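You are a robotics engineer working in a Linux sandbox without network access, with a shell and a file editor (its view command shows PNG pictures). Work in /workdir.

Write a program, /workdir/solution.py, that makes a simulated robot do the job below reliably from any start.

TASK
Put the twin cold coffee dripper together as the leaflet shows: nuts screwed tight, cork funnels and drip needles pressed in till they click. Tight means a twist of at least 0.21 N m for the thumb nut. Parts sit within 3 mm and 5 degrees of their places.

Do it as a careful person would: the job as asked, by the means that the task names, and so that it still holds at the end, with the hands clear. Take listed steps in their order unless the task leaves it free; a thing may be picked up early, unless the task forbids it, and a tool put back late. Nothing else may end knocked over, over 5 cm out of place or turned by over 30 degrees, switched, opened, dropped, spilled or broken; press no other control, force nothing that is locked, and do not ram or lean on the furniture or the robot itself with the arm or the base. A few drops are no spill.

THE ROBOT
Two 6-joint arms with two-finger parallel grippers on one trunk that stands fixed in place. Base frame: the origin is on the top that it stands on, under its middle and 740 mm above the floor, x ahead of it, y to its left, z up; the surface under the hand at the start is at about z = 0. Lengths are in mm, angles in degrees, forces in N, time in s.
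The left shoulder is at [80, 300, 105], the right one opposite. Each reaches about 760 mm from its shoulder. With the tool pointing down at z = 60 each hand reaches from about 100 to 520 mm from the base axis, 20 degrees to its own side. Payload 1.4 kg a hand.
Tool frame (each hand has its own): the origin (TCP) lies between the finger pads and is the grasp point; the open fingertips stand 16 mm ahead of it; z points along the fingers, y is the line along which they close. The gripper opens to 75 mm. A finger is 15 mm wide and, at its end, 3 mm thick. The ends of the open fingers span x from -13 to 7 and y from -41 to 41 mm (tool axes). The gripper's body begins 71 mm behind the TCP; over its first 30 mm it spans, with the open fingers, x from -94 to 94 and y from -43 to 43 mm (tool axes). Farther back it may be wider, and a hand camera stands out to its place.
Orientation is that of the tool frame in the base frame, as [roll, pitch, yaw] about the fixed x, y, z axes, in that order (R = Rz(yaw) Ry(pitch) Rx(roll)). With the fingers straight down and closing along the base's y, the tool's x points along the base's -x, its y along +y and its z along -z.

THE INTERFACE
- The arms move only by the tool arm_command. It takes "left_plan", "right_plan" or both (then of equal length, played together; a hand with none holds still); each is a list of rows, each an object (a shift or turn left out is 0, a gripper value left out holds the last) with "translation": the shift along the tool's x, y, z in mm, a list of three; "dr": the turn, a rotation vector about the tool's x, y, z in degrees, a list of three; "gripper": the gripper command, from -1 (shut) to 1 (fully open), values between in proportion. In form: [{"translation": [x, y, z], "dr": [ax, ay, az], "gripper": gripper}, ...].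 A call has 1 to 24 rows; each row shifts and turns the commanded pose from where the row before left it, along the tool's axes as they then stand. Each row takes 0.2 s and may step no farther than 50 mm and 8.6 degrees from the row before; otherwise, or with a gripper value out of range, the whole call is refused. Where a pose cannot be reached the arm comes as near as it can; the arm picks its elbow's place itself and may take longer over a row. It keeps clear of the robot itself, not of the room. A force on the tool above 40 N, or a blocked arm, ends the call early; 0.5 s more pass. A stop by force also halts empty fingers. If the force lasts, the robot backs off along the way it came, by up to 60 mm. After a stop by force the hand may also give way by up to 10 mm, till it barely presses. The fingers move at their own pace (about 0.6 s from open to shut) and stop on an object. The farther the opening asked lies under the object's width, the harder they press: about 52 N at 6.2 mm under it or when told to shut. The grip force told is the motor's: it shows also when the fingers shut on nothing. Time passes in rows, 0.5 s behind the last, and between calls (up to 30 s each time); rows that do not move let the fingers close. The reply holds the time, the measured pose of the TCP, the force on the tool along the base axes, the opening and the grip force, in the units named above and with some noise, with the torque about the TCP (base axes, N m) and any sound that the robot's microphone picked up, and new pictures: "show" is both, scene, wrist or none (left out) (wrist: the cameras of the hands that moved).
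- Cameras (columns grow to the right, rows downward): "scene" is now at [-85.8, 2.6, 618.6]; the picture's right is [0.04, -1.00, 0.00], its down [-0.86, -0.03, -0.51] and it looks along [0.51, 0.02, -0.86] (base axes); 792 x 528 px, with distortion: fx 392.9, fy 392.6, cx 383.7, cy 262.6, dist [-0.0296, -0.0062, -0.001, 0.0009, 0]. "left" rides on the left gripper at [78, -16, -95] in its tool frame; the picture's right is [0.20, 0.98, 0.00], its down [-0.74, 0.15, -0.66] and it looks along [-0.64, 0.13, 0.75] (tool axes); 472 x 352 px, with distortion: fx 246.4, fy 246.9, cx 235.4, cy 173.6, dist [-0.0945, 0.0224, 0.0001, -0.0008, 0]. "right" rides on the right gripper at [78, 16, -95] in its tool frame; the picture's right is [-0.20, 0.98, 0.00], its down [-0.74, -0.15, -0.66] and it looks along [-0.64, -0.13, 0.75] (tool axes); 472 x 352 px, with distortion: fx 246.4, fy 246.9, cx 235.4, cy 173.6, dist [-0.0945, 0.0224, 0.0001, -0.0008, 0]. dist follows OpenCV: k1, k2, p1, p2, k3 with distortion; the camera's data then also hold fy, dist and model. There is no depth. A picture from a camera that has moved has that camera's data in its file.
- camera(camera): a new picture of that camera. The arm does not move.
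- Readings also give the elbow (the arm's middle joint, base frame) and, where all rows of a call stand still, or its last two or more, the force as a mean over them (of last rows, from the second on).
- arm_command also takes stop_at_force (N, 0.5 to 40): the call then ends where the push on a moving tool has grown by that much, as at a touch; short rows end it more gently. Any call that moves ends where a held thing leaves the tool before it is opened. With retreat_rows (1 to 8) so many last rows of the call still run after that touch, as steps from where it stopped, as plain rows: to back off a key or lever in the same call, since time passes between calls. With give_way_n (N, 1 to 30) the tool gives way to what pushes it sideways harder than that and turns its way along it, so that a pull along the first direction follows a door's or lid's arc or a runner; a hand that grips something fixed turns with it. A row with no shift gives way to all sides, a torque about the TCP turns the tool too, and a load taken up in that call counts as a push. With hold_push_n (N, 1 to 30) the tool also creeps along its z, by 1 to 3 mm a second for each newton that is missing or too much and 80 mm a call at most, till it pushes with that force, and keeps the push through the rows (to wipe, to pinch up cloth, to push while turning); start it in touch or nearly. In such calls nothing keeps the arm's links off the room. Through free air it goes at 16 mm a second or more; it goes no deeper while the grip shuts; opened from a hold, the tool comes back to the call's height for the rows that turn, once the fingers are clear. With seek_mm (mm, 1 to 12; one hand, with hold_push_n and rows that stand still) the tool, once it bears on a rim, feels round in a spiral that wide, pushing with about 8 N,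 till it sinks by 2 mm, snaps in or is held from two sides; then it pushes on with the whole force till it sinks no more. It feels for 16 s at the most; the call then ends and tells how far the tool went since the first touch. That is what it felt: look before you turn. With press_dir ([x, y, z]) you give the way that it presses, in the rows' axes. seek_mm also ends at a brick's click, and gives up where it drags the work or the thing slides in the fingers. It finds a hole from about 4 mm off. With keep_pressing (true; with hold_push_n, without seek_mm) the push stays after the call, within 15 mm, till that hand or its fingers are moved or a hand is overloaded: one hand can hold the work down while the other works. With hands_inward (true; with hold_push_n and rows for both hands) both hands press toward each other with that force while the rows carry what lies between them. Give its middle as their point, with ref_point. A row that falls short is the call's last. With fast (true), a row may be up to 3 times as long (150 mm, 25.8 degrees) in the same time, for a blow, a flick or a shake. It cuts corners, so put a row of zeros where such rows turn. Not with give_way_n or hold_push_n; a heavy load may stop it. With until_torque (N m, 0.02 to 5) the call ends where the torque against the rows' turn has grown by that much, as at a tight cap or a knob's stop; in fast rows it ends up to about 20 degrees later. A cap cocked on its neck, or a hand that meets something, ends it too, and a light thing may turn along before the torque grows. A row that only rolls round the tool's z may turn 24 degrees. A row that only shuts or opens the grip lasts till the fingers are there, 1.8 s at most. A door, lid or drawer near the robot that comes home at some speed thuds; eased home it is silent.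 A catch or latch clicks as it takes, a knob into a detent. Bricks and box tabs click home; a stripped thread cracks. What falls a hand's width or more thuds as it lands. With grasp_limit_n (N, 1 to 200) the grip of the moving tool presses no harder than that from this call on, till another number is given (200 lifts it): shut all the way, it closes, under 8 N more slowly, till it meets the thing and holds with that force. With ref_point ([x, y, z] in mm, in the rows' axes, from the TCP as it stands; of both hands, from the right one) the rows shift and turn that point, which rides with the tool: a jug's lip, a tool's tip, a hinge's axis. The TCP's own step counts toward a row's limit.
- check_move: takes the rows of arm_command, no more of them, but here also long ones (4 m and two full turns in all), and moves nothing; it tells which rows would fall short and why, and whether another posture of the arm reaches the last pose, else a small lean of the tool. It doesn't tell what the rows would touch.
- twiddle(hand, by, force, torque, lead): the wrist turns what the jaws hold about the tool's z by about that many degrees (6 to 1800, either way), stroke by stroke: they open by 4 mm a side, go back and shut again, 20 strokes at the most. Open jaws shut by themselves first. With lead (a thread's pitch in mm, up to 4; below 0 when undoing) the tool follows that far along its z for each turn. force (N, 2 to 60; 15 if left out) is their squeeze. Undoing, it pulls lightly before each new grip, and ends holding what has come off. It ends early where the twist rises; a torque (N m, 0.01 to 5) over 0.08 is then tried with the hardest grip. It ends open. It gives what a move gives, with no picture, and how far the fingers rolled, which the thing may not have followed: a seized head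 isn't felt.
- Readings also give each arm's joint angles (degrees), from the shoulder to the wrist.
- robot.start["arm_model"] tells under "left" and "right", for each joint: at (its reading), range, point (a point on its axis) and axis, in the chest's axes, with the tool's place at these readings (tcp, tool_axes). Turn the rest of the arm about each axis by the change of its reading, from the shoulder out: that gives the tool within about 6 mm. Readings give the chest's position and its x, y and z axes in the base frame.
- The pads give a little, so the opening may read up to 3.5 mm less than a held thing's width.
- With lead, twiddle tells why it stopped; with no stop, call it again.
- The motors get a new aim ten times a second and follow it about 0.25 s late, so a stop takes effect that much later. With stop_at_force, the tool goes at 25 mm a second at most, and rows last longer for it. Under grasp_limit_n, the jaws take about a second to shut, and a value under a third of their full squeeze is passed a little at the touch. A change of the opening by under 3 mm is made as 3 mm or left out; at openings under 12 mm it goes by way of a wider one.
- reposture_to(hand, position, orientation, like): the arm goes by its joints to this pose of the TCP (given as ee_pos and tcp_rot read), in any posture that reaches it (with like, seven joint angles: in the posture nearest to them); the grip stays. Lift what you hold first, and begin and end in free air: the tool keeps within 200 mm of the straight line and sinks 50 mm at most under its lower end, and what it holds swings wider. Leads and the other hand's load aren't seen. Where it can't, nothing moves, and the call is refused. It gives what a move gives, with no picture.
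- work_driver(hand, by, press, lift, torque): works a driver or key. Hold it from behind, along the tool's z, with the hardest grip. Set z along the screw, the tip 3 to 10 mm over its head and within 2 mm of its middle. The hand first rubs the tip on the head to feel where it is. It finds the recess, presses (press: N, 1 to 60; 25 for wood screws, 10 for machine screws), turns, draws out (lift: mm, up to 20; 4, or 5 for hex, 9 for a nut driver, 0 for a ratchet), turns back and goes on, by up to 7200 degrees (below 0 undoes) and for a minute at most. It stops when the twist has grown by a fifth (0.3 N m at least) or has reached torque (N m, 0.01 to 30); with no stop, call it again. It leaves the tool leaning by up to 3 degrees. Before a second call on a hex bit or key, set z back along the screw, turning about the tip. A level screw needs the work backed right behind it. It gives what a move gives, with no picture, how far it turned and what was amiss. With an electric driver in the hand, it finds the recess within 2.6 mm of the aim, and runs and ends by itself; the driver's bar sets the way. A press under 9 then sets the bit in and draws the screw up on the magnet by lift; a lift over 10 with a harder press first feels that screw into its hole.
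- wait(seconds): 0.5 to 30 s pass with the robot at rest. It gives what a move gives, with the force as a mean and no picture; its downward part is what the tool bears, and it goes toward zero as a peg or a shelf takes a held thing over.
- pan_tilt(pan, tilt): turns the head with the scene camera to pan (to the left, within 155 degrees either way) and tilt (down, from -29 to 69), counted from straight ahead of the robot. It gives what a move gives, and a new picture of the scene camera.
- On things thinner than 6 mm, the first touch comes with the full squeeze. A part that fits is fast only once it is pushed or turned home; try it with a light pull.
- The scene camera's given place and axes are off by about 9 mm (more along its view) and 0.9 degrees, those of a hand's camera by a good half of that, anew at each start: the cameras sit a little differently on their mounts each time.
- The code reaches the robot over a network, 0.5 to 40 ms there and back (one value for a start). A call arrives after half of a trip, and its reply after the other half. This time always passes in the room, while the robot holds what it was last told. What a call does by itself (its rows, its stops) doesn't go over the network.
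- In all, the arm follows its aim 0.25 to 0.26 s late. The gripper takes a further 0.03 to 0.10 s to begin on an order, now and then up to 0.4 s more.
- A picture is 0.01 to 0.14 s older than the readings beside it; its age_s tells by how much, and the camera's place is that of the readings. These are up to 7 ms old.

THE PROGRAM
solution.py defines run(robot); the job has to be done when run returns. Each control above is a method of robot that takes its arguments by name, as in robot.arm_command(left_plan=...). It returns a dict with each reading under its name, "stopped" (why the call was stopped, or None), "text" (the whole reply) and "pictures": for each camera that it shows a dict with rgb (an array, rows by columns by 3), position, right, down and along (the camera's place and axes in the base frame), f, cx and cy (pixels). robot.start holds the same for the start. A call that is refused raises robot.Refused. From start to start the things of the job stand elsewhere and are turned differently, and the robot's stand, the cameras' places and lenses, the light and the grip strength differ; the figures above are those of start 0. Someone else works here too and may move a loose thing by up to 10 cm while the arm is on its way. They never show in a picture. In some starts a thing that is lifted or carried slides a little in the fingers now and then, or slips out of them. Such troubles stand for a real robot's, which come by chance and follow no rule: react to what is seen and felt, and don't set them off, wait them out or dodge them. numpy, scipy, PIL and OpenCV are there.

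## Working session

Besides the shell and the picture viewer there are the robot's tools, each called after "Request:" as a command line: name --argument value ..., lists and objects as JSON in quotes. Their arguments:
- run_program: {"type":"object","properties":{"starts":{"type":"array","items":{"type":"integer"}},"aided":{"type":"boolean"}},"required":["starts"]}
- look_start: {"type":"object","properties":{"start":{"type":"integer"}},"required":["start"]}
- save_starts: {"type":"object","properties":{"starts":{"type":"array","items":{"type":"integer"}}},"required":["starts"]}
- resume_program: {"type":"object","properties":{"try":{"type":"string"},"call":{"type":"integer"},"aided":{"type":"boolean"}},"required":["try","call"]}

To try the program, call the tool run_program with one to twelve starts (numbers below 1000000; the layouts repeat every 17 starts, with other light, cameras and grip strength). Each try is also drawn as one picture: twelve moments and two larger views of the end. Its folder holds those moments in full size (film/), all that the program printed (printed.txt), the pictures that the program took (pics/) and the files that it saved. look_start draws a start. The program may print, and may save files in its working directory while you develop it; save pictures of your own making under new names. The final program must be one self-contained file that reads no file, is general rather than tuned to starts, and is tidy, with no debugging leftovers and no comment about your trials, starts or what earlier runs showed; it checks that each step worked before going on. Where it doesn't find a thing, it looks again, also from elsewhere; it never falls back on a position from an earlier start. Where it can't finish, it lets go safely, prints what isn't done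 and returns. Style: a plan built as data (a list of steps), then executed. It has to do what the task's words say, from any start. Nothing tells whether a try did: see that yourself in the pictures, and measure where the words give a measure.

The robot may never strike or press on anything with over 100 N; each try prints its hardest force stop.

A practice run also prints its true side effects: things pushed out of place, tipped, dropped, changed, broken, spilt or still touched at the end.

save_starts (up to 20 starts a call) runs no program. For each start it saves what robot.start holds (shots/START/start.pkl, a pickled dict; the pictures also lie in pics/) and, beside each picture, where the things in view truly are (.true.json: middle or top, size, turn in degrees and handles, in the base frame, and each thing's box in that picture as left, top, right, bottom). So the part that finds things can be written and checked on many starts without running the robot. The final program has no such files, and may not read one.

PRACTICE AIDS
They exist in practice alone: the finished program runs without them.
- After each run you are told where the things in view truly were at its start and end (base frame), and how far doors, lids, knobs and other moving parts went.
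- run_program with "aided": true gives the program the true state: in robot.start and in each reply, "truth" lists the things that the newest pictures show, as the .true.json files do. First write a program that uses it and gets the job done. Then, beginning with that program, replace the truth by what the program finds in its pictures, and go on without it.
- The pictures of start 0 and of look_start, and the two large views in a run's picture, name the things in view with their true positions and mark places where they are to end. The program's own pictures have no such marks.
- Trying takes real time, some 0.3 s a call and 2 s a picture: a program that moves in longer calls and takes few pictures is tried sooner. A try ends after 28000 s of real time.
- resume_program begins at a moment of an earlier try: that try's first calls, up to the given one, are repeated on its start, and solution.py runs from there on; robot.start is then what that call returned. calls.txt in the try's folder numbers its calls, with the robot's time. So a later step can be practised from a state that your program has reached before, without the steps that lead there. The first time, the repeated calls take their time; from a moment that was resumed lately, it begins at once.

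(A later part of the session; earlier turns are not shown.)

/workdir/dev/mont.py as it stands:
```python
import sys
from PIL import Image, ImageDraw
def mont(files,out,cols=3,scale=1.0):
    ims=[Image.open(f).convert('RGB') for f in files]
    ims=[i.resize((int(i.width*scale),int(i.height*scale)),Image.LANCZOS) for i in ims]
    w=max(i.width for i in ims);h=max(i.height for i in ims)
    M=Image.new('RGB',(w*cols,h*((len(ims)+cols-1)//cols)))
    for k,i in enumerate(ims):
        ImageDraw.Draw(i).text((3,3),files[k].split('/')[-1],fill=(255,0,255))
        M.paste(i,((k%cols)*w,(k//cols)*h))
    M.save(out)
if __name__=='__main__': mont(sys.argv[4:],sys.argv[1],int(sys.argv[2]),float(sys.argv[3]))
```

Request:
run_program --starts '[17,18,19,20,21,22,23,24,95,98]' --aided true

```text
start 17: the program ran to its end; ended at 417 s after 148 calls; force stops 0; side effects: none; picture: runs/068_start17/film.png
truly, at the start (base frame, mm): dripper shelf middle [245.0, -30.0, 17.0], turned -90.0 degrees; dripper leg middle [490.0, 20.0, 76.0], turned -90.0 degrees; coffee flask middle [113.0, -52.0, 36.0], turned -65.0 degrees; grounds cup middle [398.0, 277.0, 34.0], turned -13.0 degrees; mesh filter middle [231.0, 335.0, 30.0], turned 12.0 degrees; water tank middle [506.0, 275.0, 48.0], turned -175.0 degrees; tank lid middle [464.0, 172.0, 8.0], turned 104.0 degrees; dripper leg middle [490.0, -80.0, 76.0], turned -90.0 degrees; coffee flask middle [235.0, -333.0, 36.0], turned -85.0 degrees; grounds cup middle [339.0, -254.0, 34.0], turned -24.0 degrees; mesh filter middle [132.0, -232.0, 30.0], turned -8.0 degrees; water tank middle [653.0, -326.0, 48.0], turned -99.0 degrees; tank lid middle [477.0, -155.0, 8.0], turned -170.0 degrees; cork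 funnel middle [106.0, 101.0, 8.0], turned 166.0 degrees; thumb nut middle [200.0, 244.0, 8.0], turned -12.0 degrees; drip needle middle [230.0, -217.0, 52.0], turned 90.0 degrees
truly, at the end (base frame, mm): dripper shelf middle [246.0, -30.0, 17.0], turned -90.0 degrees; dripper leg middle [490.0, 20.0, 76.0], turned -90.0 degrees; coffee flask middle [113.0, -52.0, 36.0], turned -65.0 degrees; grounds cup middle [398.0, 277.0, 34.0], turned -13.0 degrees; mesh filter middle [231.0, 335.0, 30.0], turned 12.0 degrees; water tank middle [506.0, 275.0, 48.0], turned -175.0 degrees; tank lid middle [386.0, 194.0, 8.0], turned 107.0 degrees; dripper leg middle [490.0, -80.0, 76.0], turned -90.0 degrees; coffee flask middle [235.0, -333.0, 36.0], turned -85.0 degrees; grounds cup middle [482.0, -379.0, 34.0], turned -145.0 degrees; mesh filter middle [132.0, -232.0, 30.0], turned -8.0 degrees; water tank middle [653.0, -326.0, 48.0], turned -99.0 degrees; tank lid middle [477.0, -155.0, 8.0], turned -170.0 degrees; cork funnel middle [106.0, 101.0, 8.0], turned 166.0 degrees; thumb nut middle [198.0, 196.0, 8.0], turned -48.0 degrees; drip needle middle [230.0, -217.0, 52.0], turned 90.0 degrees

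start 18: the program ran to its end; ended at 374 s after 129 calls; force stops 0; side effects: none; picture: runs/068_start18/film.png
truly, at the start (base frame, mm): dripper shelf middle [245.0, 70.0, 17.0], turned -90.0 degrees; dripper leg middle [490.0, 120.0, 76.0], turned -90.0 degrees; coffee flask middle [147.0, 184.0, 36.0], turned -118.0 degrees; grounds cup middle [475.0, 242.0, 34.0], turned -118.0 degrees; mesh filter middle [391.0, 309.0, 30.0], turned 91.0 degrees; water tank middle [492.0, 355.0, 48.0], turned 171.0 degrees; dripper leg middle [490.0, 20.0, 76.0], turned -90.0 degrees; coffee flask middle [131.0, -148.0, 36.0], turned -85.0 degrees; grounds cup middle [316.0, -143.0, 34.0], turned -120.0 degrees; mesh filter middle [425.0, -168.0, 30.0], turned -16.0 degrees; water tank middle [473.0, -77.0, 48.0], turned -8.0 degrees; tank lid middle [291.0, -237.0, 8.0], turned -163.0 degrees; cork funnel middle [284.0, 276.0, 8.0], turned 101.0 degrees; thumb nut middle [199.0, 304.0, 8.0], turned 66.0 degrees; drip needle middle [230.0, -117.0, 52.0], turned 90.0 degrees; cork funnel middle [619.0, -220.0, 8.0], turned -66.0 degrees
truly, at the end (base frame, mm): dripper shelf middle [237.0, 65.0, 17.0], turned -94.0 degrees; dripper leg middle [490.0, 120.0, 76.0], turned -90.0 degrees; coffee flask middle [147.0, 184.0, 36.0], turned -118.0 degrees; grounds cup middle [121.0, -49.0, 34.0], turned -74.0 degrees; mesh filter middle [338.0, 318.0, 30.0], turned -67.0 degrees; water tank middle [492.0, 355.0, 48.0], turned 171.0 degrees; tank lid middle [249.0, 461.0, 8.0], turned 173.0 degrees; dripper leg middle [490.0, 20.0, 76.0], turned -90.0 degrees; coffee flask middle [131.0, -148.0, 36.0], turned -85.0 degrees; grounds cup middle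 [143.0, 58.0, 34.0], turned 9.0 degrees; mesh filter middle [425.0, -168.0, 30.0], turned -16.0 degrees; water tank middle [473.0, -77.0, 48.0], turned -8.0 degrees; tank lid middle [291.0, -237.0, 8.0], turned -163.0 degrees; cork funnel middle [278.0, 274.0, 8.0], turned 105.0 degrees; thumb nut middle [199.0, 304.0, 8.0], turned 66.0 degrees; drip needle middle [230.0, -117.0, 52.0], turned 90.0 degrees

start 19: the program ran to its end; ended at 1163 s after 301 calls; force stops 0; side effects: none; picture: runs/068_start19/film.png
truly, at the start (base frame, mm): dripper shelf middle [245.0, 70.0, 17.0], turned -90.0 degrees; dripper leg middle [490.0, 120.0, 76.0], turned -90.0 degrees; coffee flask middle [132.0, 145.0, 36.0], turned 112.0 degrees; grounds cup middle [560.0, 452.0, 34.0], turned -27.0 degrees; mesh filter middle [481.0, 207.0, 30.0], turned 110.0 degrees; water tank middle [289.0, 406.0, 48.0], turned -1.0 degrees; tank lid middle [273.0, 300.0, 8.0], turned -64.0 degrees; dripper leg middle [490.0, 20.0, 76.0], turned -90.0 degrees; coffee flask middle [673.0, -226.0, 36.0], turned 113.0 degrees; grounds cup middle [480.0, -226.0, 34.0], turned 100.0 degrees; mesh filter middle [576.0, -207.0, 30.0], turned 156.0 degrees; water tank middle [334.0, -258.0, 48.0], turned -173.0 degrees; tank lid middle [372.0, -126.0, 8.0], turned 105.0 degrees; cork funnel middle [166.0, 247.0, 8.0], turned -10.0 degrees; thumb nut middle [455.0, 301.0, 8.0], turned -140.0 degrees; drip needle middle [230.0, -117.0, 52.0], turned 90.0 degrees
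truly, at the end (base frame, mm): dripper shelf middle [245.0, 70.0, 17.0], turned -90.0 degrees; dripper leg middle [490.0, 120.0, 76.0], turned -90.0 degrees; coffee flask middle [456.0, -225.0, 36.0], turned -104.0 degrees; grounds cup middle [560.0, 452.0, 34.0], turned -27.0 degrees; mesh filter middle [481.0, 207.0, 30.0], turned 110.0 degrees; water tank middle [289.0, 406.0, 48.0], turned -1.0 degrees; tank lid middle [221.0, 237.0, 8.0], turned -70.0 degrees; dripper leg middle [490.0, 20.0, 76.0], turned -90.0 degrees; coffee flask middle [673.0, -226.0, 36.0], turned 113.0 degrees; grounds cup middle [510.0, -106.0, 29.0], turned 130.0 degrees; mesh filter middle [576.0, -207.0, 30.0], turned 156.0 degrees; water tank middle [334.0, -258.0, 48.0], turned -173.0 degrees; tank lid middle [175.0, 444.0, 8.0], turned -5.0 degrees; cork funnel middle [175.0, 280.0, 8.0], turned 5.0 degrees; thumb nut middle [455.0, 301.0, 8.0], turned -140.0 degrees; drip needle middle [230.0, -117.0, 52.0], turned 90.0 degrees

start 20: the program ran to its end; ended at 451 s after 168 calls; force stops 0; side effects: none; picture: runs/068_start20/film.png
truly, at the start (base frame, mm): dripper shelf middle [245.0, 270.0, 17.0], turned -90.0 degrees; dripper leg middle [490.0, 320.0, 76.0], turned -90.0 degrees; coffee flask middle [464.0, 511.0, 36.0], turned -108.0 degrees; grounds cup middle [537.0, 651.0, 34.0], turned 123.0 degrees; mesh filter middle [361.0, 496.0, 30.0], turned 90.0 degrees; water tank middle [549.0, 530.0, 48.0], turned 88.0 degrees; tank lid middle [484.0, 407.0, 8.0], turned -155.0 degrees; dripper leg middle [490.0, 220.0, 76.0], turned -90.0 degrees; coffee flask middle [314.0, -58.0, 36.0], turned 2.0 degrees; grounds cup middle [407.0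, -22.0, 34.0], turned -90.0 degrees; mesh filter middle [141.0, -57.0, 30.0], turned 78.0 degrees; water tank middle [485.0, 17.0, 48.0], turned 166.0 degrees; tank lid middle [610.0, -41.0, 8.0], turned 166.0 degrees; cork funnel middle [193.0, 475.0, 8.0], turned 160.0 degrees; drip needle middle [230.0, 83.0, 52.0], turned 90.0 degrees; cork funnel middle [392.0, 58.0, 8.0], turned 76.0 degrees
truly, at the end (base frame, mm): dripper shelf middle [245.0, 270.0, 17.0], turned -90.0 degrees; dripper leg middle [490.0, 320.0, 76.0], turned -90.0 degrees; coffee flask middle [270.0, 481.0, 27.0], turned -3.0 degrees; grounds cup middle [537.0, 651.0, 34.0], turned 123.0 degrees; mesh filter middle [361.0, 496.0, 30.0], turned 90.0 degrees; water tank middle [567.0, 532.0, 48.0], turned 100.0 degrees; tank lid middle [484.0, 407.0, 8.0], turned -155.0 degrees; dripper leg middle [490.0, 220.0, 76.0], turned -90.0 degrees; coffee flask middle [314.0, -58.0, 36.0], turned 2.0 degrees; grounds cup middle [450.0, 530.0, 34.0], turned -82.0 degrees; mesh filter middle [141.0, -57.0, 30.0], turned 78.0 degrees; water tank middle [485.0, 17.0, 48.0], turned 166.0 degrees; tank lid middle [610.0, -41.0, 8.0], turned 166.0 degrees; cork funnel middle [193.0, 475.0, 8.0], turned 160.0 degrees; thumb nut middle [123.0, 422.0, 8.0], turned -67.0 degrees; drip needle middle [230.0, 83.0, 52.0], turned 90.0 degrees

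start 21: the program ran to its end; ended at 683 s after 199 calls; force stops 0; side effects: none; picture: runs/068_start21/film.png
truly, at the start (base frame, mm): dripper shelf middle [245.0, -80.0, 17.0], turned -90.0 degrees; dripper leg middle [490.0, -30.0, 76.0], turned -90.0 degrees; coffee flask middle [274.0, 268.0, 36.0], turned 177.0 degrees; grounds cup middle [497.0, 208.0, 34.0], turned -56.0 degrees; mesh filter middle [482.0, 76.0, 30.0], turned -47.0 degrees; water tank middle [660.0, 225.0, 48.0], turned 151.0 degrees; tank lid middle [389.0, 198.0, 8.0], turned 87.0 degrees; dripper leg middle [490.0, -130.0, 76.0], turned -90.0 degrees; coffee flask middle [167.0, -215.0, 36.0], turned 7.0 degrees; grounds cup middle [380.0, -333.0, 34.0], turned -174.0 degrees; mesh filter middle [668.0, -372.0, 30.0], turned 4.0 degrees; water tank middle [479.0, -393.0, 48.0], turned 137.0 degrees; tank lid middle [482.0, -277.0, 8.0], turned 91.0 degrees; cork funnel middle [147.0, 57.0, 8.0], turned -114.0 degrees; thumb nut middle [148.0, 136.0, 8.0], turned -143.0 degrees; drip needle middle [230.0, -267.0, 52.0], turned 90.0 degrees
truly, at the end (base frame, mm): dripper shelf middle [245.0, -80.0, 17.0], turned -90.0 degrees; dripper leg middle [490.0, -30.0, 76.0], turned -90.0 degrees; coffee flask middle [274.0, 268.0, 36.0], turned 177.0 degrees; grounds cup middle [497.0, 208.0, 34.0], turned -56.0 degrees; mesh filter middle [498.0, 28.0, 14.0], turned -105.0 degrees; water tank middle [660.0, 225.0, 48.0], turned 151.0 degrees; tank lid middle [389.0, 198.0, 8.0], turned 87.0 degrees; dripper leg middle [490.0, -130.0, 76.0], turned -90.0 degrees; coffee flask middle [176.0, -283.0, 27.0], turned 12.0 degrees; grounds cup middle [260.0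, 161.0, 34.0], turned 170.0 degrees; mesh filter middle [668.0, -372.0, 30.0], turned 4.0 degrees; water tank middle [479.0, -393.0, 48.0], turned 137.0 degrees; tank lid middle [482.0, -277.0, 8.0], turned 91.0 degrees; cork funnel middle [147.0, 57.0, 8.0], turned -114.0 degrees; thumb nut middle [148.0, 136.0, 8.0], turned -143.0 degrees; drip needle middle [222.0, -266.0, 54.0], turned 79.0 degrees

start 22: the program ran to its end; ended at 462 s after 167 calls; force stops 0; side effects: none; picture: runs/068_start22/film.png
truly, at the start (base frame, mm): dripper shelf middle [245.0, 270.0, 17.0], turned -90.0 degrees; dripper leg middle [490.0, 320.0, 76.0], turned -90.0 degrees; coffee flask middle [131.0, 473.0, 36.0], turned -120.0 degrees; grounds cup middle [317.0, 470.0, 34.0], turned 31.0 degrees; mesh filter middle [567.0, 651.0, 30.0], turned -126.0 degrees; water tank middle [486.0, 585.0, 48.0], turned -97.0 degrees; tank lid middle [406.0, 470.0, 8.0], turned -89.0 degrees; dripper leg middle [490.0, 220.0, 76.0], turned -90.0 degrees; coffee flask middle [359.0, -44.0, 36.0], turned 30.0 degrees; grounds cup middle [387.0, 54.0, 34.0], turned 128.0 degrees; mesh filter middle [299.0, 46.0, 30.0], turned -25.0 degrees; water tank middle [588.0, -4.0, 48.0], turned -177.0 degrees; tank lid middle [480.0, 44.0, 8.0], turned 106.0 degrees; cork funnel middle [275.0, 566.0, 8.0], turned -76.0 degrees; thumb nut middle [489.0, 483.0, 8.0], turned 27.0 degrees; drip needle middle [230.0, 83.0, 52.0], turned 90.0 degrees
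truly, at the end (base frame, mm): dripper shelf middle [245.0, 270.0, 17.0], turned -90.0 degrees; dripper leg middle [490.0, 320.0, 76.0], turned -90.0 degrees; coffee flask middle [128.0, 544.0, 36.0], turned -122.0 degrees; grounds cup middle [478.0, -71.0, 34.0], turned 173.0 degrees; mesh filter middle [567.0, 651.0, 30.0], turned -126.0 degrees; water tank middle [325.0, 492.0, 48.0], turned -156.0 degrees; tank lid middle [406.0, 470.0, 8.0], turned -89.0 degrees; dripper leg middle [490.0, 220.0, 76.0], turned -90.0 degrees; coffee flask middle [359.0, -44.0, 36.0], turned 30.0 degrees; grounds cup middle [171.0, 590.0, 34.0], turned -68.0 degrees; mesh filter middle [291.0, 34.0, 30.0], turned -6.0 degrees; water tank middle [588.0, -4.0, 48.0], turned -177.0 degrees; tank lid middle [480.0, 44.0, 8.0], turned 106.0 degrees; cork funnel middle [275.0, 566.0, 8.0], turned -76.0 degrees; thumb nut middle [489.0, 483.0, 8.0], turned 27.0 degrees; drip needle middle [230.0, 83.0, 52.0], turned 90.0 degrees

start 23: the program ran to its end; ended at 533 s after 192 calls; force stops 0; side effects: none; picture: runs/068_start23/film.png
truly, at the start (base frame, mm): dripper shelf middle [245.0, -230.0, 17.0], turned -90.0 degrees; dripper leg middle [490.0, -180.0, 76.0], turned -90.0 degrees; coffee flask middle [292.0, 150.0, 36.0], turned -19.0 degrees; grounds cup middle [287.0, 54.0, 34.0], turned 3.0 degrees; mesh filter middle [122.0, -179.0, 30.0], turned -45.0 degrees; water tank middle [461.0, 97.0, 48.0], turned 34.0 degrees; tank lid middle [436.0, -18.0, 8.0], turned 61.0 degrees; dripper leg middle [490.0, -280.0, 76.0], turned -90.0 degrees; coffee flask middle [103.0, -520.0, 36.0], turned 21.0 degrees; grounds cup middle [463.0, -528.0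, 34.0], turned 37.0 degrees; mesh filter middle [488.0, -447.0, 30.0], turned 82.0 degrees; water tank middle [633.0, -538.0, 48.0], turned -132.0 degrees; tank lid middle [487.0, -371.0, 8.0], turned 97.0 degrees; cork funnel middle [145.0, 115.0, 8.0], turned -126.0 degrees; thumb nut middle [157.0, -28.0, 8.0], turned 179.0 degrees; drip needle middle [230.0, -417.0, 52.0], turned 90.0 degrees
truly, at the end (base frame, mm): dripper shelf middle [245.0, -230.0, 17.0], turned -90.0 degrees; dripper leg middle [490.0, -180.0, 76.0], turned -90.0 degrees; coffee flask middle [292.0, 150.0, 36.0], turned -19.0 degrees; grounds cup middle [148.0, -560.0, 34.0], turned 114.0 degrees; mesh filter middle [122.0, -179.0, 30.0], turned -45.0 degrees; water tank middle [483.0, 95.0, 48.0], turned 31.0 degrees; tank lid middle [435.0, -19.0, 8.0], turned 61.0 degrees; dripper leg middle [490.0, -280.0, 76.0], turned -90.0 degrees; coffee flask middle [383.0, 60.0, 36.0], turned 31.0 degrees; grounds cup middle [482.0, -571.0, 34.0], turned 139.0 degrees; mesh filter middle [488.0, -447.0, 30.0], turned 82.0 degrees; water tank middle [633.0, -538.0, 48.0], turned -132.0 degrees; tank lid middle [487.0, -371.0, 8.0], turned 97.0 degrees; cork funnel middle [145.0, 115.0, 8.0], turned -126.0 degrees; thumb nut middle [157.0, -28.0, 8.0], turned 179.0 degrees; drip needle middle [230.0, -417.0, 52.0], turned 90.0 degrees

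start 24: the program ran to its end; ended at 887 s after 224 calls; force stops 0; side effects: none; picture: runs/068_start24/film.png
truly, at the start (base frame, mm): dripper shelf middle [245.0, 170.0, 17.0], turned -90.0 degrees; dripper leg middle [490.0, 220.0, 76.0], turned -90.0 degrees; coffee flask middle [111.0, 459.0, 36.0], turned 148.0 degrees; grounds cup middle [402.0, 452.0, 34.0], turned -92.0 degrees; mesh filter middle [487.0, 507.0, 30.0], turned 83.0 degrees; water tank middle [610.0, 484.0, 48.0], turned 108.0 degrees; tank lid middle [248.0, 519.0, 8.0], turned -70.0 degrees; dripper leg middle [490.0, 120.0, 76.0], turned -90.0 degrees; coffee flask middle [310.0, -138.0, 36.0], turned 141.0 degrees; grounds cup middle [160.0, -147.0, 34.0], turned 167.0 degrees; mesh filter middle [467.0, -51.0, 30.0], turned 96.0 degrees; water tank middle [540.0, -157.0, 48.0], turned 34.0 degrees; tank lid middle [475.0, 33.0, 8.0], turned 93.0 degrees; cork funnel middle [363.0, 374.0, 8.0], turned 101.0 degrees; thumb nut middle [157.0, 307.0, 8.0], turned 148.0 degrees; drip needle middle [230.0, -17.0, 52.0], turned 90.0 degrees
truly, at the end (base frame, mm): dripper shelf middle [242.0, 169.0, 17.0], turned -88.0 degrees; dripper leg middle [490.0, 220.0, 76.0], turned -90.0 degrees; coffee flask middle [111.0, 459.0, 36.0], turned 148.0 degrees; grounds cup middle [143.0, -127.0, 34.0], turned 98.0 degrees; mesh filter middle [487.0, 507.0, 30.0], turned 83.0 degrees; water tank middle [610.0, 484.0, 48.0], turned 108.0 degrees; tank lid middle [248.0, 519.0, 8.0], turned -70.0 degrees; dripper leg middle [490.0, 120.0, 76.0], turned -90.0 degrees; coffee flask middle [305.0, -143.0, 36.0], turned 142.0 degrees; grounds cup middle [423.0,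 -140.0, 34.0], turned -166.0 degrees; mesh filter middle [418.0, -4.0, 30.0], turned 97.0 degrees; water tank middle [540.0, -157.0, 48.0], turned 34.0 degrees; tank lid middle [475.0, 33.0, 8.0], turned 93.0 degrees; cork funnel middle [364.0, 388.0, 8.0], turned 103.0 degrees; thumb nut middle [157.0, 307.0, 8.0], turned 148.0 degrees; drip needle middle [230.0, -17.0, 52.0], turned 90.0 degrees

start 95: the program ran to its end; ended at 851 s after 232 calls; force stops 0; side effects: none; picture: runs/068_start95/film.png
truly, at the start (base frame, mm): dripper shelf middle [245.0, 20.0, 17.0], turned -90.0 degrees; dripper leg middle [490.0, 70.0, 76.0], turned -90.0 degrees; coffee flask middle [260.0, 315.0, 36.0], turned -119.0 degrees; grounds cup middle [348.0, 271.0, 34.0], turned -67.0 degrees; mesh filter middle [131.0, 164.0, 30.0], turned -144.0 degrees; water tank middle [609.0, 327.0, 48.0], turned -33.0 degrees; tank lid middle [491.0, 266.0, 8.0], turned 89.0 degrees; dripper leg middle [490.0, -30.0, 76.0], turned -90.0 degrees; coffee flask middle [292.0, -273.0, 36.0], turned 155.0 degrees; grounds cup middle [382.0, -276.0, 34.0], turned 5.0 degrees; mesh filter middle [165.0, -211.0, 30.0], turned -17.0 degrees; water tank middle [498.0, -263.0, 48.0], turned 155.0 degrees; tank lid middle [639.0, -257.0, 8.0], turned -95.0 degrees; cork funnel middle [151.0, -7.0, 8.0], turned 86.0 degrees; thumb nut middle [186.0, 318.0, 8.0], turned -141.0 degrees; drip needle middle [230.0, -167.0, 52.0], turned 90.0 degrees
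truly, at the end (base frame, mm): dripper shelf middle [245.0, 20.0, 17.0], turned -90.0 degrees; dripper leg middle [490.0, 70.0, 76.0], turned -90.0 degrees; coffee flask middle [260.0, 315.0, 36.0], turned -119.0 degrees; grounds cup middle [383.0, 229.0, 27.0], turned -98.0 degrees; mesh filter middle [131.0, 164.0, 30.0], turned -144.0 degrees; water tank middle [609.0, 327.0, 48.0], turned -33.0 degrees; tank lid middle [143.0, -106.0, 8.0], turned 43.0 degrees; dripper leg middle [490.0, -30.0, 76.0], turned -90.0 degrees; coffee flask middle [292.0, -273.0, 36.0], turned 155.0 degrees; grounds cup middle [382.0, -276.0, 34.0], turned 5.0 degrees; mesh filter middle [184.0, -133.0, 30.0], turned -13.0 degrees; water tank middle [498.0, -263.0, 48.0], turned 155.0 degrees; tank lid middle [639.0, -257.0, 8.0], turned -95.0 degrees; cork funnel middle [151.0, -7.0, 8.0], turned 86.0 degrees; thumb nut middle [186.0, 318.0, 8.0], turned -141.0 degrees; drip needle middle [230.0, -167.0, 52.0], turned 90.0 degrees

start 98: the program ran to its end; ended at 685 s after 177 calls; force stops 0; side effects: none; picture: runs/068_start98/film.png
truly, at the start (base frame, mm): dripper shelf middle [245.0, 270.0, 17.0], turned -90.0 degrees; dripper leg middle [490.0, 320.0, 76.0], turned -90.0 degrees; coffee flask middle [191.0, 646.0, 36.0], turned -82.0 degrees; grounds cup middle [421.0, 526.0, 34.0], turned -170.0 degrees; mesh filter middle [296.0, 523.0, 30.0], turned -8.0 degrees; water tank middle [513.0, 605.0, 48.0], turned -169.0 degrees; tank lid middle [480.0, 399.0, 8.0], turned 105.0 degrees; dripper leg middle [490.0, 220.0, 76.0], turned -90.0 degrees; coffee flask middle [100.0, 83.0, 36.0], turned -38.0 degrees; grounds cup middle [136.0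, 177.0, 34.0], turned 80.0 degrees; mesh filter middle [385.0, 53.0, 30.0], turned -177.0 degrees; water tank middle [607.0, -58.0, 48.0], turned 0.0 degrees; tank lid middle [505.0, -26.0, 8.0], turned -97.0 degrees; cork funnel middle [78.0, 484.0, 8.0], turned 118.0 degrees; thumb nut middle [156.0, 384.0, 8.0], turned 158.0 degrees; drip needle middle [230.0, 83.0, 52.0], turned 90.0 degrees
truly, at the end (base frame, mm): dripper shelf middle [245.0, 270.0, 17.0], turned -90.0 degrees; dripper leg middle [490.0, 320.0, 76.0], turned -90.0 degrees; coffee flask middle [191.0, 646.0, 36.0], turned -82.0 degrees; grounds cup middle [362.0, 618.0, 27.0], turned 77.0 degrees; mesh filter middle [296.0, 523.0, 30.0], turned -8.0 degrees; water tank middle [513.0, 605.0, 48.0], turned -169.0 degrees; tank lid middle [480.0, 399.0, 8.0], turned 105.0 degrees; dripper leg middle [490.0, 220.0, 76.0], turned -90.0 degrees; coffee flask middle [100.0, 83.0, 36.0], turned -38.0 degrees; grounds cup middle [136.0, 177.0, 34.0], turned 80.0 degrees; mesh filter middle [385.0, 53.0, 30.0], turned -177.0 degrees; water tank middle [607.0, -58.0, 48.0], turned 0.0 degrees; tank lid middle [505.0, -26.0, 8.0], turned -97.0 degrees; thumb nut middle [156.0, 384.0, 8.0], turned 158.0 degrees; drip needle middle [230.0, 83.0, 52.0], turned 90.0 degrees; cork funnel middle [301.0, 65.0, 8.0], turned 108.0 degrees
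```

```bash
cd /workdir; for r in runs/068_*; do echo == $r; grep -E "^(NOTE|TROUBLE|CRASH)" $r/log.txt | cut -c1-210; done
```

```text
== runs/068_start17
NOTE dropped cup [ 349.09 -139.78  147.52] None
NOTE found cup [ 374.25 -203.69   33.3 ] 56.0 [([398.0, 277.0, 34.0], 0), ([369.0, -205.0, 31.0], 56)]
NOTE found cup [ 364.84 -319.95   34.  ] 0.0 [([398.0, 277.0, 34.0], 0), ([360.0, -320.0, 34.0], 0)]
NOTE result cup True [([398.0, 277.0, 34.0], 0), ([360.0, -320.0, 34.0], 0)]
NOTE dropped nut [349.65  10.17 170.45] None
NOTE found nut [339.38  43.06  32.17] 0.0 [([333.0, 41.0, 32.0], 0)]
NOTE found nut [201.11 200.27   8.  ] 0.0 [([198.0, 196.0, 8.0], 0)]
NOTE result nut True [([198.0, 196.0, 8.0], 0)]
NOTE dropped cup [ 388.24 -154.06  156.72] None
NOTE found cup [ 365.48 -240.19   28.81] 90.0 [([398.0, 277.0, 34.0], 0), ([360.0, -242.0, 27.0], 90)]
NOTE found cup [ 484.97 -379.33   34.  ] 0.0 [([398.0, 277.0, 34.0], 0), ([482.0, -379.0, 34.0], 0)]
NOTE result cup True [([398.0, 277.0, 34.0], 0), ([482.0, -379.0, 34.0], 0)]
NOTE dropped lid [394.57 131.65 123.51] None
NOTE found lid [391.62 195.82   8.  ] 0.0 [([386.0, 194.0, 8.0], 0), ([477.0, -155.0, 8.0], 0)]
NOTE result lid True [([386.0, 194.0, 8.0], 0), ([477.0, -155.0, 8.0], 0)]
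== runs/068_start18
NOTE dropped cup [316.34 -79.99 112.86] None
NOTE found cup [289.1  -50.87  30.9 ] 56.0 [([475.0, 242.0, 34.0], 0), ([284.0, -53.0, 31.0], 56)]
NOTE found cup [139.25  57.32  34.  ] 0.0 [([475.0, 242.0, 34.0], 0), ([143.0, 58.0, 34.0], 0)]
NOTE result cup True [([475.0, 242.0, 34.0], 0), ([143.0, 58.0, 34.0], 0)]
NOTE dropped nut [188.51 243.37 108.01] None
NOTE found nut [181.07 246.7    8.  ] 0.0 [([199.0, 304.0, 8.0], 0)]
NOTE result nut True [([199.0, 304.0, 8.0], 0)]
NOTE dropped cup [432.64 239.24 109.02] None
NOTE found cup [359.82 267.73  31.76] 56.0 [([355.0, 265.0, 31.0], 56), ([143.0, 58.0, 34.0], 0)]
NOTE found cup [139.9  -41.79  34.  ] 0.0 [([121.0, -49.0, 34.0], 0), ([143.0, 58.0, 34.0], 0)]
NOTE result cup True [([121.0, -49.0, 34.0], 0), ([143.0, 58.0, 34.0], 0)]
NOTE dropped filter [347.3  298.03 112.04] None
NOTE found filter [342.41 322.    30.  ] 0.0 [([338.0, 318.0, 30.0], 0), ([425.0, -168.0, 30.0], 0)]
NOTE result filter True [([338.0, 318.0, 30.0], 0), ([425.0, -168.0, 30.0], 0)]
== runs/068_start19
NOTE dropped cup [ 442.73 -114.65  131.12] None
NOTE found cup [ 494.87 -110.6    27.3 ] 90.0 [([560.0, 452.0, 34.0], 0), ([487.0, -108.0, 27.0], 90)]
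NOTE found cup [ 382.65 -129.1    12.9 ] 5.59 [([560.0, 452.0, 34.0], 0), ([487.0, -108.0, 27.0], 90)]
NOTE found cup [ 382.65 -129.1    12.9 ] 174.41 [([560.0, 452.0, 34.0], 0), ([487.0, -108.0, 27.0], 90)]
NOTE found cup [ 159.67 -100.75   34.  ] 180.0 [([560.0, 452.0, 34.0], 0), ([487.0, -108.0, 27.0], 90)]
NOTE found cup [ 149.53 -116.28   34.  ] 180.0 [([560.0, 452.0, 34.0], 0), ([487.0, -108.0, 27.0], 90)]
NOTE found cup [ 149.5  -108.61   34.  ] 0.0 [([560.0, 452.0, 34.0], 0), ([487.0, -108.0, 27.0], 90)]
NOTE result cup True [([560.0, 452.0, 34.0], 0), ([487.0, -108.0, 27.0], 90)]
NOTE dropped flask [136.52 112.28 116.81] None
NOTE found flask [159.08 198.44  29.15] 88.62 [([151.0, 200.0, 27.0], 90), ([673.0, -226.0, 36.0], 0)]
NOTE found flask [ 459.58 -220.71   36.  ] 0.0 [([456.0, -225.0, 36.0], 180), ([673.0, -226.0, 36.0], 0)]
NOTE result flask True [([456.0, -225.0, 36.0], 180), ([673.0, -226.0, 36.0], 0)]
TROUBLE Traceback (most recent call last):
NOTE dropped lid [235.25 223.25 127.99] None
NOTE found lid [227.56 235.17   8.  ] 0.0 [([221.0, 237.0, 8.0], 0), ([175.0, 444.0, 8.0], 0)]
NOTE result lid True [([221.0, 237.0, 8.0], 0), ([175.0, 444.0, 8.0], 0)]
== runs/068_start20
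NOTE dropped cup [403.47 133.85 135.43] None
NOTE found cup [408.02  92.21  34.  ] 0.0 [([537.0, 651.0, 34.0], 0), ([413.0, 98.0, 34.0], 0)]
NOTE result cup True [([537.0, 651.0, 34.0], 0), ([413.0, 98.0, 34.0], 0)]
NOTE dropped flask [419.63 490.19 137.17] None
NOTE found flask [484.5  537.13  26.86] 90.0 [([491.0, 540.0, 27.0], 90), ([314.0, -58.0, 36.0], 0)]
NOTE found flask [482.43 536.85  26.86] 90.0 [([491.0, 540.0, 27.0], 90), ([314.0, -58.0, 36.0], 0)]
NOTE found flask [219.05 602.02  36.  ] 0.0 [([232.0, 602.0, 36.0], 180), ([314.0, -58.0, 36.0], 0)]
NOTE result flask True [([232.0, 602.0, 36.0], 180), ([314.0, -58.0, 36.0], 0)]
NOTE dropped cup [378.06 227.98 139.04] None
NOTE found cup [368.03 223.25  51.15] 56.0 [([537.0, 651.0, 34.0], 0), ([373.0, 229.0, 50.0], 56)]
NOTE found cup [442.57 541.44  34.  ] 0.0 [([537.0, 651.0, 34.0], 0), ([450.0, 530.0, 34.0], 0)]
NOTE result cup True [([537.0, 651.0, 34.0], 0), ([450.0, 530.0, 34.0], 0)]
NOTE dropped flask [266.89 560.97 106.88] None
NOTE found flask [260.71 479.54  36.  ] 0.0 [([270.0, 481.0, 27.0], 90), ([314.0, -58.0, 36.0], 0)]
NOTE result flask True [([270.0, 481.0, 27.0], 90), ([314.0, -58.0, 36.0], 0)]
== runs/068_start21
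NOTE dropped cup [ 359.7  -280.51  125.2 ] None
NOTE found cup [ 322.73 -274.76   35.8 ] 0.0 [([497.0, 208.0, 34.0], 0), ([319.0, -277.0, 34.0], 0)]
NOTE result cup True [([497.0, 208.0, 34.0], 0), ([319.0, -277.0, 34.0], 0)]
NOTE dropped flask [ 157.9  -163.4   132.76] None
NOTE found flask [ 177.74 -275.2    36.  ] 0.0 [([274.0, 268.0, 36.0], 0), ([176.0, -283.0, 27.0], 90)]
NOTE result flask True [([274.0, 268.0, 36.0], 0), ([176.0, -283.0, 27.0], 90)]
NOTE dropped cup [ 306.03 -256.02  127.93] None
NOTE found cup [ 351.12 -251.01   32.57] 56.0 [([497.0, 208.0, 34.0], 0), ([347.0, -253.0, 31.0], 56)]
NOTE found cup [261.89 164.35  34.  ] 0.0 [([497.0, 208.0, 34.0], 0), ([260.0, 161.0, 34.0], 0)]
NOTE result cup True [([497.0, 208.0, 34.0], 0), ([260.0, 161.0, 34.0], 0)]
NOTE dropped filter [418.61  17.86 135.67] None
NOTE found filter [502.08  30.66  14.89] 107.0 [([498.0, 28.0, 14.0], 107), ([668.0, -372.0, 30.0], 0)]
TROUBLE neither hand can get at the filter where it seems to be
NOTE found filter [502.09  30.75  14.88] 107.0 [([498.0, 28.0, 14.0], 107), ([668.0, -372.0, 30.0], 0)]
TROUBLE neither hand can get at the filter where it seems to be
NOTE found filter [502.07  30.75  14.74] 107.0 [([498.0, 28.0, 14.0], 107), ([668.0, -372.0, 30.0], 0)]
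TROUBLE neither hand can get at the filter where it seems to be
NOTE found filter [502.08  30.71  14.81] 107.0 [([498.0, 28.0, 14.0], 107), ([668.0, -372.0, 30.0], 0)]
TROUBLE neither hand can get at the filter where it seems to be
NOTE found filter [502.14  30.75  14.77] 107.0 [([498.0, 28.0, 14.0], 107), ([668.0, -372.0, 30.0], 0)]
TROUBLE neither hand can get at the filter where it seems to be
NOTE found filter [502.1   30.76  14.84] 107.0 [([498.0, 28.0, 14.0], 107), ([668.0, -372.0, 30.0], 0)]
TROUBLE neither hand can get at the filter where it seems to be
NOTE found filter [502.13  30.71  14.82] 107.0 [([498.0, 28.0, 14.0], 107), ([668.0, -372.0, 30.0], 0)]
TROUBLE neither hand can get at the filter where it seems to be
NOTE found filter [502.07  30.71  14.78] 107.0 [([498.0, 28.0, 14.0], 107), ([668.0, -372.0, 30.0], 0)]
TROUBLE neither hand can get at the filter where it seems to be
NOTE result filter False [([498.0, 28.0, 14.0], 107), ([668.0, -372.0, 30.0], 0)]
== runs/068_start22
NOTE dropped cup [366.14 161.62 136.55] None
NOTE found cup [429.44  -5.32  26.63] 87.03 [([317.0, 470.0, 34.0], 0), ([426.0, -15.0, 27.0], 90)]
NOTE found cup [429.99  -6.92  26.63] 87.03 [([317.0, 470.0, 34.0], 0), ([426.0, -15.0, 27.0], 90)]
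NOTE found cup [139.44 -41.51  27.  ] 90.0 [([317.0, 470.0, 34.0], 0), ([127.0, -50.0, 27.0], 90)]
NOTE found cup [131.03 -45.59  27.  ] 90.0 [([317.0, 470.0, 34.0], 0), ([127.0, -50.0, 27.0], 90)]
NOTE found cup [161.88 601.57  34.  ] 0.0 [([317.0, 470.0, 34.0], 0), ([171.0, 590.0, 34.0], 0)]
NOTE result cup True [([317.0, 470.0, 34.0], 0), ([171.0, 590.0, 34.0], 0)]
NOTE dropped nut [311.49 346.26 149.33] None
NOTE found nut [282.05 481.34  13.45] 90.0 [([489.0, 483.0, 8.0], 0)]
NOTE found nut [142.66 -41.29   8.  ] 0.0 [([489.0, 483.0, 8.0], 0)]
NOTE result nut True [([489.0, 483.0, 8.0], 0)]
NOTE dropped cup [322.55 412.05 132.79] None
NOTE found cup [218.09 466.5   32.06] 56.0 [([217.0, 457.0, 31.0], 56), ([171.0, 590.0, 34.0], 0)]
NOTE found cup [480.25 -59.81  34.  ] 0.0 [([478.0, -71.0, 34.0], 0), ([171.0, 590.0, 34.0], 0)]
NOTE result cup True [([478.0, -71.0, 34.0], 0), ([171.0, 590.0, 34.0], 0)]
TROUBLE Traceback (most recent call last):
== runs/068_start23
NOTE dropped cup [ 437.51 -445.16  118.58] None
NOTE found cup [ 400.65 -456.12   32.06] 56.0 [([287.0, 54.0, 34.0], 0), ([400.0, -458.0, 31.0], 56)]
NOTE found cup [ 396.65 -456.83   28.  ] 56.0 [([287.0, 54.0, 34.0], 0), ([400.0, -458.0, 31.0], 56)]
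NOTE found cup [ 482.39 -560.99   34.  ] 0.0 [([287.0, 54.0, 34.0], 0), ([482.0, -571.0, 34.0], 0)]
NOTE result cup True [([287.0, 54.0, 34.0], 0), ([482.0, -571.0, 34.0], 0)]
NOTE dropped flask [  97.04 -498.15  107.4 ] None
NOTE found flask [  83.01 -437.08   33.19] 92.95 [([292.0, 150.0, 36.0], 0), ([88.0, -440.0, 27.0], 90)]
NOTE found flask [ 141.55 -561.21   27.  ] 90.0 [([292.0, 150.0, 36.0], 0), ([146.0, -562.0, 27.0], 90)]
NOTE found flask [381.9   61.28  36.  ] 0.0 [([292.0, 150.0, 36.0], 0), ([383.0, 60.0, 36.0], 0)]
NOTE result flask True [([292.0, 150.0, 36.0], 0), ([383.0, 60.0, 36.0], 0)]
NOTE dropped cup [ 361.34 -145.79  142.7 ] None
NOTE found cup [ 316.86 -156.18   51.45] 90.0 [([316.0, -158.0, 51.0], 92), ([482.0, -571.0, 34.0], 0)]
NOTE found cup [ 142.63 -560.66   34.  ] 0.0 [([148.0, -560.0, 34.0], 0), ([482.0, -571.0, 34.0], 0)]
NOTE result cup True [([148.0, -560.0, 34.0], 0), ([482.0, -571.0, 34.0], 0)]
NOTE dropped tank [417.42 -29.2  147.97] None
NOTE found tank [321.67  14.34  26.03] 89.44 [([320.0, 12.0, 28.0], 90), ([633.0, -538.0, 48.0], 0)]
NOTE found tank [326.79  15.59  26.03] 89.44 [([320.0, 12.0, 28.0], 90), ([633.0, -538.0, 48.0], 0)]
NOTE found tank [482.79  81.14  47.5 ] 0.0 [([483.0, 95.0, 48.0], 0), ([633.0, -538.0, 48.0], 0)]
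NOTE result tank True [([483.0, 95.0, 48.0], 0), ([633.0, -538.0, 48.0], 0)]
== runs/068_start24
NOTE dropped cup [ 163.19 -100.    111.28] None
NOTE found cup [163.14 -91.76  34.  ] 0.0 [([402.0, 452.0, 34.0], 0), ([163.0, -94.0, 27.0], 90)]
NOTE result cup True [([402.0, 452.0, 34.0], 0), ([163.0, -94.0, 27.0], 90)]
NOTE dropped nut [308.61 265.1  156.1 ] None
NOTE found nut [290.55 196.     8.  ] 0.0 [([157.0, 307.0, 8.0], 0)]
NOTE result nut True [([157.0, 307.0, 8.0], 0)]
NOTE dropped cup [385.31 371.27 120.52] None
NOTE found cup [385.98 466.48  31.14] 56.0 [([382.0, 469.0, 31.0], 56), ([423.0, -140.0, 34.0], 0)]
NOTE found cup [140.73 119.18  27.  ] 90.0 [([138.0, 121.0, 27.0], 90), ([423.0, -140.0, 34.0], 0)]
NOTE found cup [ 142.06 -126.74   34.  ] 0.0 [([143.0, -127.0, 34.0], 0), ([423.0, -140.0, 34.0], 0)]
NOTE result cup True [([143.0, -127.0, 34.0], 0), ([423.0, -140.0, 34.0], 0)]
NOTE dropped filter [426.58  -2.23 109.01] None
NOTE found filter [418.39  -6.44  30.  ] 0.0 [([487.0, 507.0, 30.0], 0), ([418.0, -4.0, 30.0], 0)]
NOTE result filter True [([487.0, 507.0, 30.0], 0), ([418.0, -4.0, 30.0], 0)]
== runs/068_start95
NOTE dropped cup [403.93 205.6  135.19] None
NOTE found cup [577.18  82.67  34.  ] 0.0 [([388.0, 224.0, 27.0], 90), ([382.0, -276.0, 34.0], 0)]
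NOTE result cup True [([388.0, 224.0, 27.0], 90), ([382.0, -276.0, 34.0], 0)]
NOTE dropped nut [421.27 162.01 101.24] None
NOTE found nut [421.97 160.91  32.34] 0.0 [([186.0, 318.0, 8.0], 0)]
NOTE found nut [421.32 162.22  32.34] 0.0 [([186.0, 318.0, 8.0], 0)]
NOTE found nut [380.75 304.56   8.  ] 0.0 [([186.0, 318.0, 8.0], 0)]
NOTE result nut True [([186.0, 318.0, 8.0], 0)]
TROUBLE Traceback (most recent call last):
NOTE dropped filter [ 208.98 -133.18  130.55] None
NOTE found filter [ 189.   -126.33   30.  ] 0.0 [([131.0, 164.0, 30.0], 0), ([184.0, -133.0, 30.0], 0)]
NOTE result filter True [([131.0, 164.0, 30.0], 0), ([184.0, -133.0, 30.0], 0)]
== runs/068_start98
NOTE dropped cup [396.14 364.85 133.59] None
NOTE found cup [356.15 388.74  52.24] 65.43 [([363.0, 382.0, 52.0], 65), ([136.0, 177.0, 34.0], 0)]
NOTE found cup [355.3  388.89  52.36] 65.39 [([363.0, 382.0, 52.0], 65), ([136.0, 177.0, 34.0], 0)]
NOTE found cup [422.03 520.27  34.  ] 0.0 [([431.0, 508.0, 34.0], 0), ([136.0, 177.0, 34.0], 0)]
NOTE result cup True [([431.0, 508.0, 34.0], 0), ([136.0, 177.0, 34.0], 0)]
NOTE dropped nut [200.19 436.27 109.95] None
NOTE found nut [242.64 464.91   8.  ] 0.0 [([156.0, 384.0, 8.0], 0)]
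NOTE result nut True [([156.0, 384.0, 8.0], 0)]
NOTE dropped cup [397.6  430.98 117.69] None
NOTE found cup [346.99 758.74  27.11] 90.0 [([362.0, 618.0, 27.0], 90), ([136.0, 177.0, 34.0], 0)]
TROUBLE neither hand can get at the cup where it seems to be
NOTE found cup [349.51 624.27  27.64] 90.0 [([362.0, 618.0, 27.0], 90), ([136.0, 177.0, 34.0], 0)]
TROUBLE neither hand can get at the cup where it seems to be
NOTE found cup [349.42 619.82  26.72] 92.75 [([362.0, 618.0, 27.0], 90), ([136.0, 177.0, 34.0], 0)]
TROUBLE neither hand can get at the cup where it seems to be
NOTE found cup [349.57 624.09  27.92] 90.0 [([362.0, 618.0, 27.0], 90), ([136.0, 177.0, 34.0], 0)]
TROUBLE neither hand can get at the cup where it seems to be
NOTE found cup [348.59 619.22  27.45] 90.0 [([362.0, 618.0, 27.0], 90), ([136.0, 177.0, 34.0], 0)]
TROUBLE neither hand can get at the cup where it seems to be
NOTE found cup [349.58 623.85  28.06] 90.0 [([362.0, 618.0, 27.0], 90), ([136.0, 177.0, 34.0], 0)]
TROUBLE neither hand can get at the cup where it seems to be
NOTE found cup [349.33 620.16  26.7 ] 92.43 [([362.0, 618.0, 27.0], 90), ([136.0, 177.0, 34.0], 0)]
TROUBLE neither hand can get at the cup where it seems to be
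NOTE found cup [349.51 624.29  27.68] 90.0 [([362.0, 618.0, 27.0], 90), ([136.0, 177.0, 34.0], 0)]
TROUBLE neither hand can get at the cup where it seems to be
NOTE result cup False [([362.0, 618.0, 27.0], 90), ([136.0, 177.0, 34.0], 0)]
```

```bash
cd /workdir; for s in 19 22 95; do grep -A12 "^TROUBLE Traceback" runs/068_start$s/log.txt | grep -E "Error|Trouble|line" | tail -3| cut -c1-200; done; grep -vE "^  #|^route|^   pic|^free|^stance|^   thing|^settle|^poise|^lower" runs/068_start19/log.txt | awk '/NOTE dropped cup/{f=1} f' | head -60 | cut -c1-230
```

```text
  File "solution.py", line 2249, in fetch
    raise Trouble(f"the {step.kind} is not where it seemed to be")
<run_path>.Trouble: the cup is not where it seemed to be
  File "solution.py", line 2336, in check_load
    raise Trouble(f"the {thing.kind} has slid in the fingers")
<run_path>.Trouble: the tank has slid in the fingers
  File "solution.py", line 2249, in fetch
    raise Trouble(f"the {step.kind} is not where it seemed to be")
<run_path>.Trouble: the cup is not where it seemed to be
NOTE dropped cup [ 442.73 -114.65  131.12] None
lost cup [ 442.74 -114.96  131.23]
STEP fit the left cup state_35.pkl sim 115.3 real 156
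search ['cup'] [ 441.27 -115.79   15.  ]
fallen cup [(0.95, array([ 675.1 , -155.74,   27.  ]), 90), (0.84, array([ 497.57, -105.49,   34.  ]), 0), (0.84, array([ 504.03, -106.39,   34.  ]), 0), (0.84, array([ 507.56, -110.5 ,   34.  ]), 0), (0.76, array([ 290.57, -329.9
examined cup [ 675.1  -155.74   27.  ] 90.0 [ 660.24 -151.51   35.55] 91.69 0.27
examined cup [ 675.1  -173.74   31.79] 56.0 [ 660.28 -170.51   49.52] 59.03 0.14
examined cup [ 687.1  -149.74   27.  ] 90.0 [ 689.03 -149.59   25.46] 91.38 0.2
examined cup [ 669.1  -161.74   31.79] 56.0 [ 668.69 -170.61   33.12] 56.0 0.13
   truth cup [487.0, -108.0, 27.0] [-7.0, 62.0] tilt 90 yaw 131.0 | believed-true [173.24 -43.51] 43.6 tilt 91.7
examined cup [ 497.57 -105.49   34.  ] 0.0 [ 492.86 -118.48   71.6 ] 6.19 0.07
examined cup [ 494.57 -111.49   27.  ] 90.0 [ 494.87 -110.6    27.3 ] 90.0 0.35
examined cup [ 503.57 -108.49   31.79] 56.0 [ 492.86 -113.85   38.78] 39.33 0.15
examined cup [509.57 -99.49  27.  ] 90.0 [ 494.81 -110.51   27.27] 90.0 0.35
   truth cup [487.0, -108.0, 27.0] [-7.0, 62.0] tilt 90 yaw 131.0 | believed-true [ 7.87 -2.6 ] 34.3 tilt 90.0
NOTE found cup [ 494.87 -110.6    27.3 ] 90.0 [([560.0, 452.0, 34.0], 0), ([487.0, -108.0, 27.0], 90)]
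take cup [ 469.06 -132.74   27.3 ] right -25.29 105.0 40.62 to [126.  60.  27.] 90.0
review cup [ 469.06 -132.74   27.3 ] [-1.3  -2.44  0.  ] 0.12
lost cup [ 469.06 -132.74   27.3 ]
review filter [ 584.67 -209.4    -0.  ] [-1.14  0.41 -0.  ] 0.82
STEP fit the left cup state_49.pkl sim 212.3 real 397
search ['cup'] [ 494.87 -110.6    15.  ]
fallen cup [(1.12, array([ 393.58, -127.38,   34.  ]), 0), (0.85, array([ 496.87, -105.98,   34.  ]), 0), (0.85, array([ 503.75, -110.78,   34.  ]), 0), (0.85, array([ 506.22, -109.64,   34.  ]), 0), (0.78, array([599.44,  84.97, 
examined cup [ 393.58 -127.38   34.  ] 0.0 [ 388.71 -124.84   30.36] 0.0 0.18
examined cup [ 390.58 -127.38   34.  ] 0.0 [ 382.65 -129.1    12.9 ] 5.59 0.36
examined cup [ 384.58 -130.38   34.  ] 180.0 [ 379.58 -127.61    1.61] 177.21 0.0
examined cup [381.58 -97.38  27.  ] 90.0 [ 380.62 -114.09   10.22] 96.19 0.0
   truth cup [487.0, -108.0, 27.0] [-7.0, 62.0] tilt 90 yaw 131.0 | believed-true [-104.35  -21.1 ] -13.9 tilt 5.6
NOTE found cup [ 382.65 -129.1    12.9 ] 5.59 [([560.0, 452.0, 34.0], 0), ([487.0, -108.0, 27.0], 90)]
take cup [ 380.85 -131.88  -20.93] left 44.25 23.0 -50.08 to [180. 440.   0.] 0.0
review tank [ 341.09 -259.64    0.  ] [3.63 0.83 0.  ] 0.61
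way up 5.59 [-22.41   0.14] [8.42 0.23]
STEP fit the left cup state_64.pkl sim 278.5 real 507
NOTE found cup [ 382.65 -129.1    12.9 ] 174.41 [([560.0, 452.0, 34.0], 0), ([487.0, -108.0, 27.0], 90)]
take cup [ 384.45 -126.32   46.74] right 1.6 167.0 59.98 to [ 160. -100.   68.] 180.0
way up 174.41 [4.2  0.32] [-10.98   0.17]
pinpoint [ 0.22  0.58 -0.64]
   truth cup [487.0, -108.0, 27.0] [-7.0, 62.0] tilt 90 yaw 131.0 | believed-true [-104.11  -20.53] 53.1 tilt 174.4
gripped 53.2 [-0.82 -0.93 -1.07  0.05 -0.02  0.2 ]
inhand [ 2.14  0.11  1.94 -0.17 -1.82 -0.  ] -61.33 [  2.29   0.16 -28.02  -0.34   0.01   0.  ] 25.39
   truth cup [487.0, -108.0, 27.0] [-7.0, 62.0] tilt 90 yaw 131.0 | believed-true [-109.8   -29.71] 175.4 tilt 173.3
bring 29.33 60.0
inhand [ 1.97 -0.06 -0.98  0.21 -2.35  0.01] -10.62 [ -2.04  -0.07 -24.01   0.11   3.99  -0.01] 37.63
   truth cup [487.0, -108.0, 27.0] [-7.0, 62.0] tilt 90 yaw 131.0 | believed-true [-333.62   -9.55] 185.5 tilt 179.5
inhand [ 2.01 -0.09  1.97  0.21 -2.27  0.01] -32.81 [ -2.06  -0.03 -31.71  -0.18   8.33   0.02] 47.9
   truth cup [487.0, -108.0, 27.0] [-7.0, 62.0] tilt 90 yaw 131.0 | believed-true [-325.81    9.39] 107.8 tilt 179.6
STEP fit the left cup state_84.pkl sim 352.0 real 647
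NOTE found cup [ 159.67 -100.75   34.  ] 180.0 [([560.0, 452.0, 34.0], 0), ([487.0, -108.0, 27.0], 90)]
take cup [ 159.67 -100.75   68.  ] right 0.1 170.0 60.0 to [ 460. -220.   68.] 180.0
review cup [ 159.67 -100.75   68.  ] [-10.14 -15.53   0.  ] 0.28
review nut [173.5  -23.56   0.  ] [1.45 2.19 0.  ] 0.85
STEP fit the left cup state_85.pkl sim 379.4 real 707
NOTE found cup [ 149.53 -116.28   34.  ] 180.0 [([560.0, 452.0, 34.0], 0), ([487.0, -108.0, 27.0], 90)]
take cup [ 149.53 -116.28   68.  ] right 0.1 170.0 70.0 to [ 460. -220.   68.] 180.0
review cup [ 149.53 -116.28   68.  ] [ 0.55 -3.54  0.  ] 0.24
review nut [174.95 -21.37   0.  ] [-1.73  0.68  0.  ] 0.79
review cup [ 149.53 -116.28   68.  ] [ -3.98 -10.07   0.  ] 0.12
lost cup [ 149.53 -116.28   68.  ]
STEP fit the left cup state_88.pkl sim 405.8 real 753
search ['cup'] [ 149.53 -116.28   15.  ]
```

```bash
cd /workdir; grep -vE "^  #|^route|^free|^stance|^   thing|^settle|^poise|^lower" runs/068_start95/log.txt | awk '/NOTE dropped cup/{f=1} f' | head -12 | cut -c1-230; python3 dev/mont.py /tmp/m.png 2 1 $(ls runs/068_start95/v*changes.jpg | head -3) $(ls runs/068_start19/v*changes.jpg | head -1)
```

```text
NOTE dropped cup [403.93 205.6  135.19] None
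lost cup [404.05 206.1  135.2 ]
STEP fit the right cup state_34.pkl sim 106.3 real 146
   pic v013_changes.jpg
   pic v014_changes.jpg
   pic v015_changes.jpg
search ['cup'] [404.22 206.03  15.  ]
   pic v016_search.jpg
fallen cup [(0.98, array([391.92, 235.32,  27.  ]), 90), (0.85, array([393.27, 214.93,  34.  ]), 0), (0.85, array([394.19, 216.34,  34.  ]), 0), (0.85, array([397.09, 221.14,  34.  ]), 0), (0.7, array([405.07, 239.87,  27.  ]), 90
examined cup [391.92 235.32  27.  ] 90.0 [391.47 235.26  28.32] 86.8 0.25
examined cup [391.92 235.32  27.  ] 90.0 [391.39 235.27  28.44] 87.18 0.25
examined cup [412.92 232.32  27.  ] 90.0 [391.62 235.25  28.71] 87.09 0.27
```

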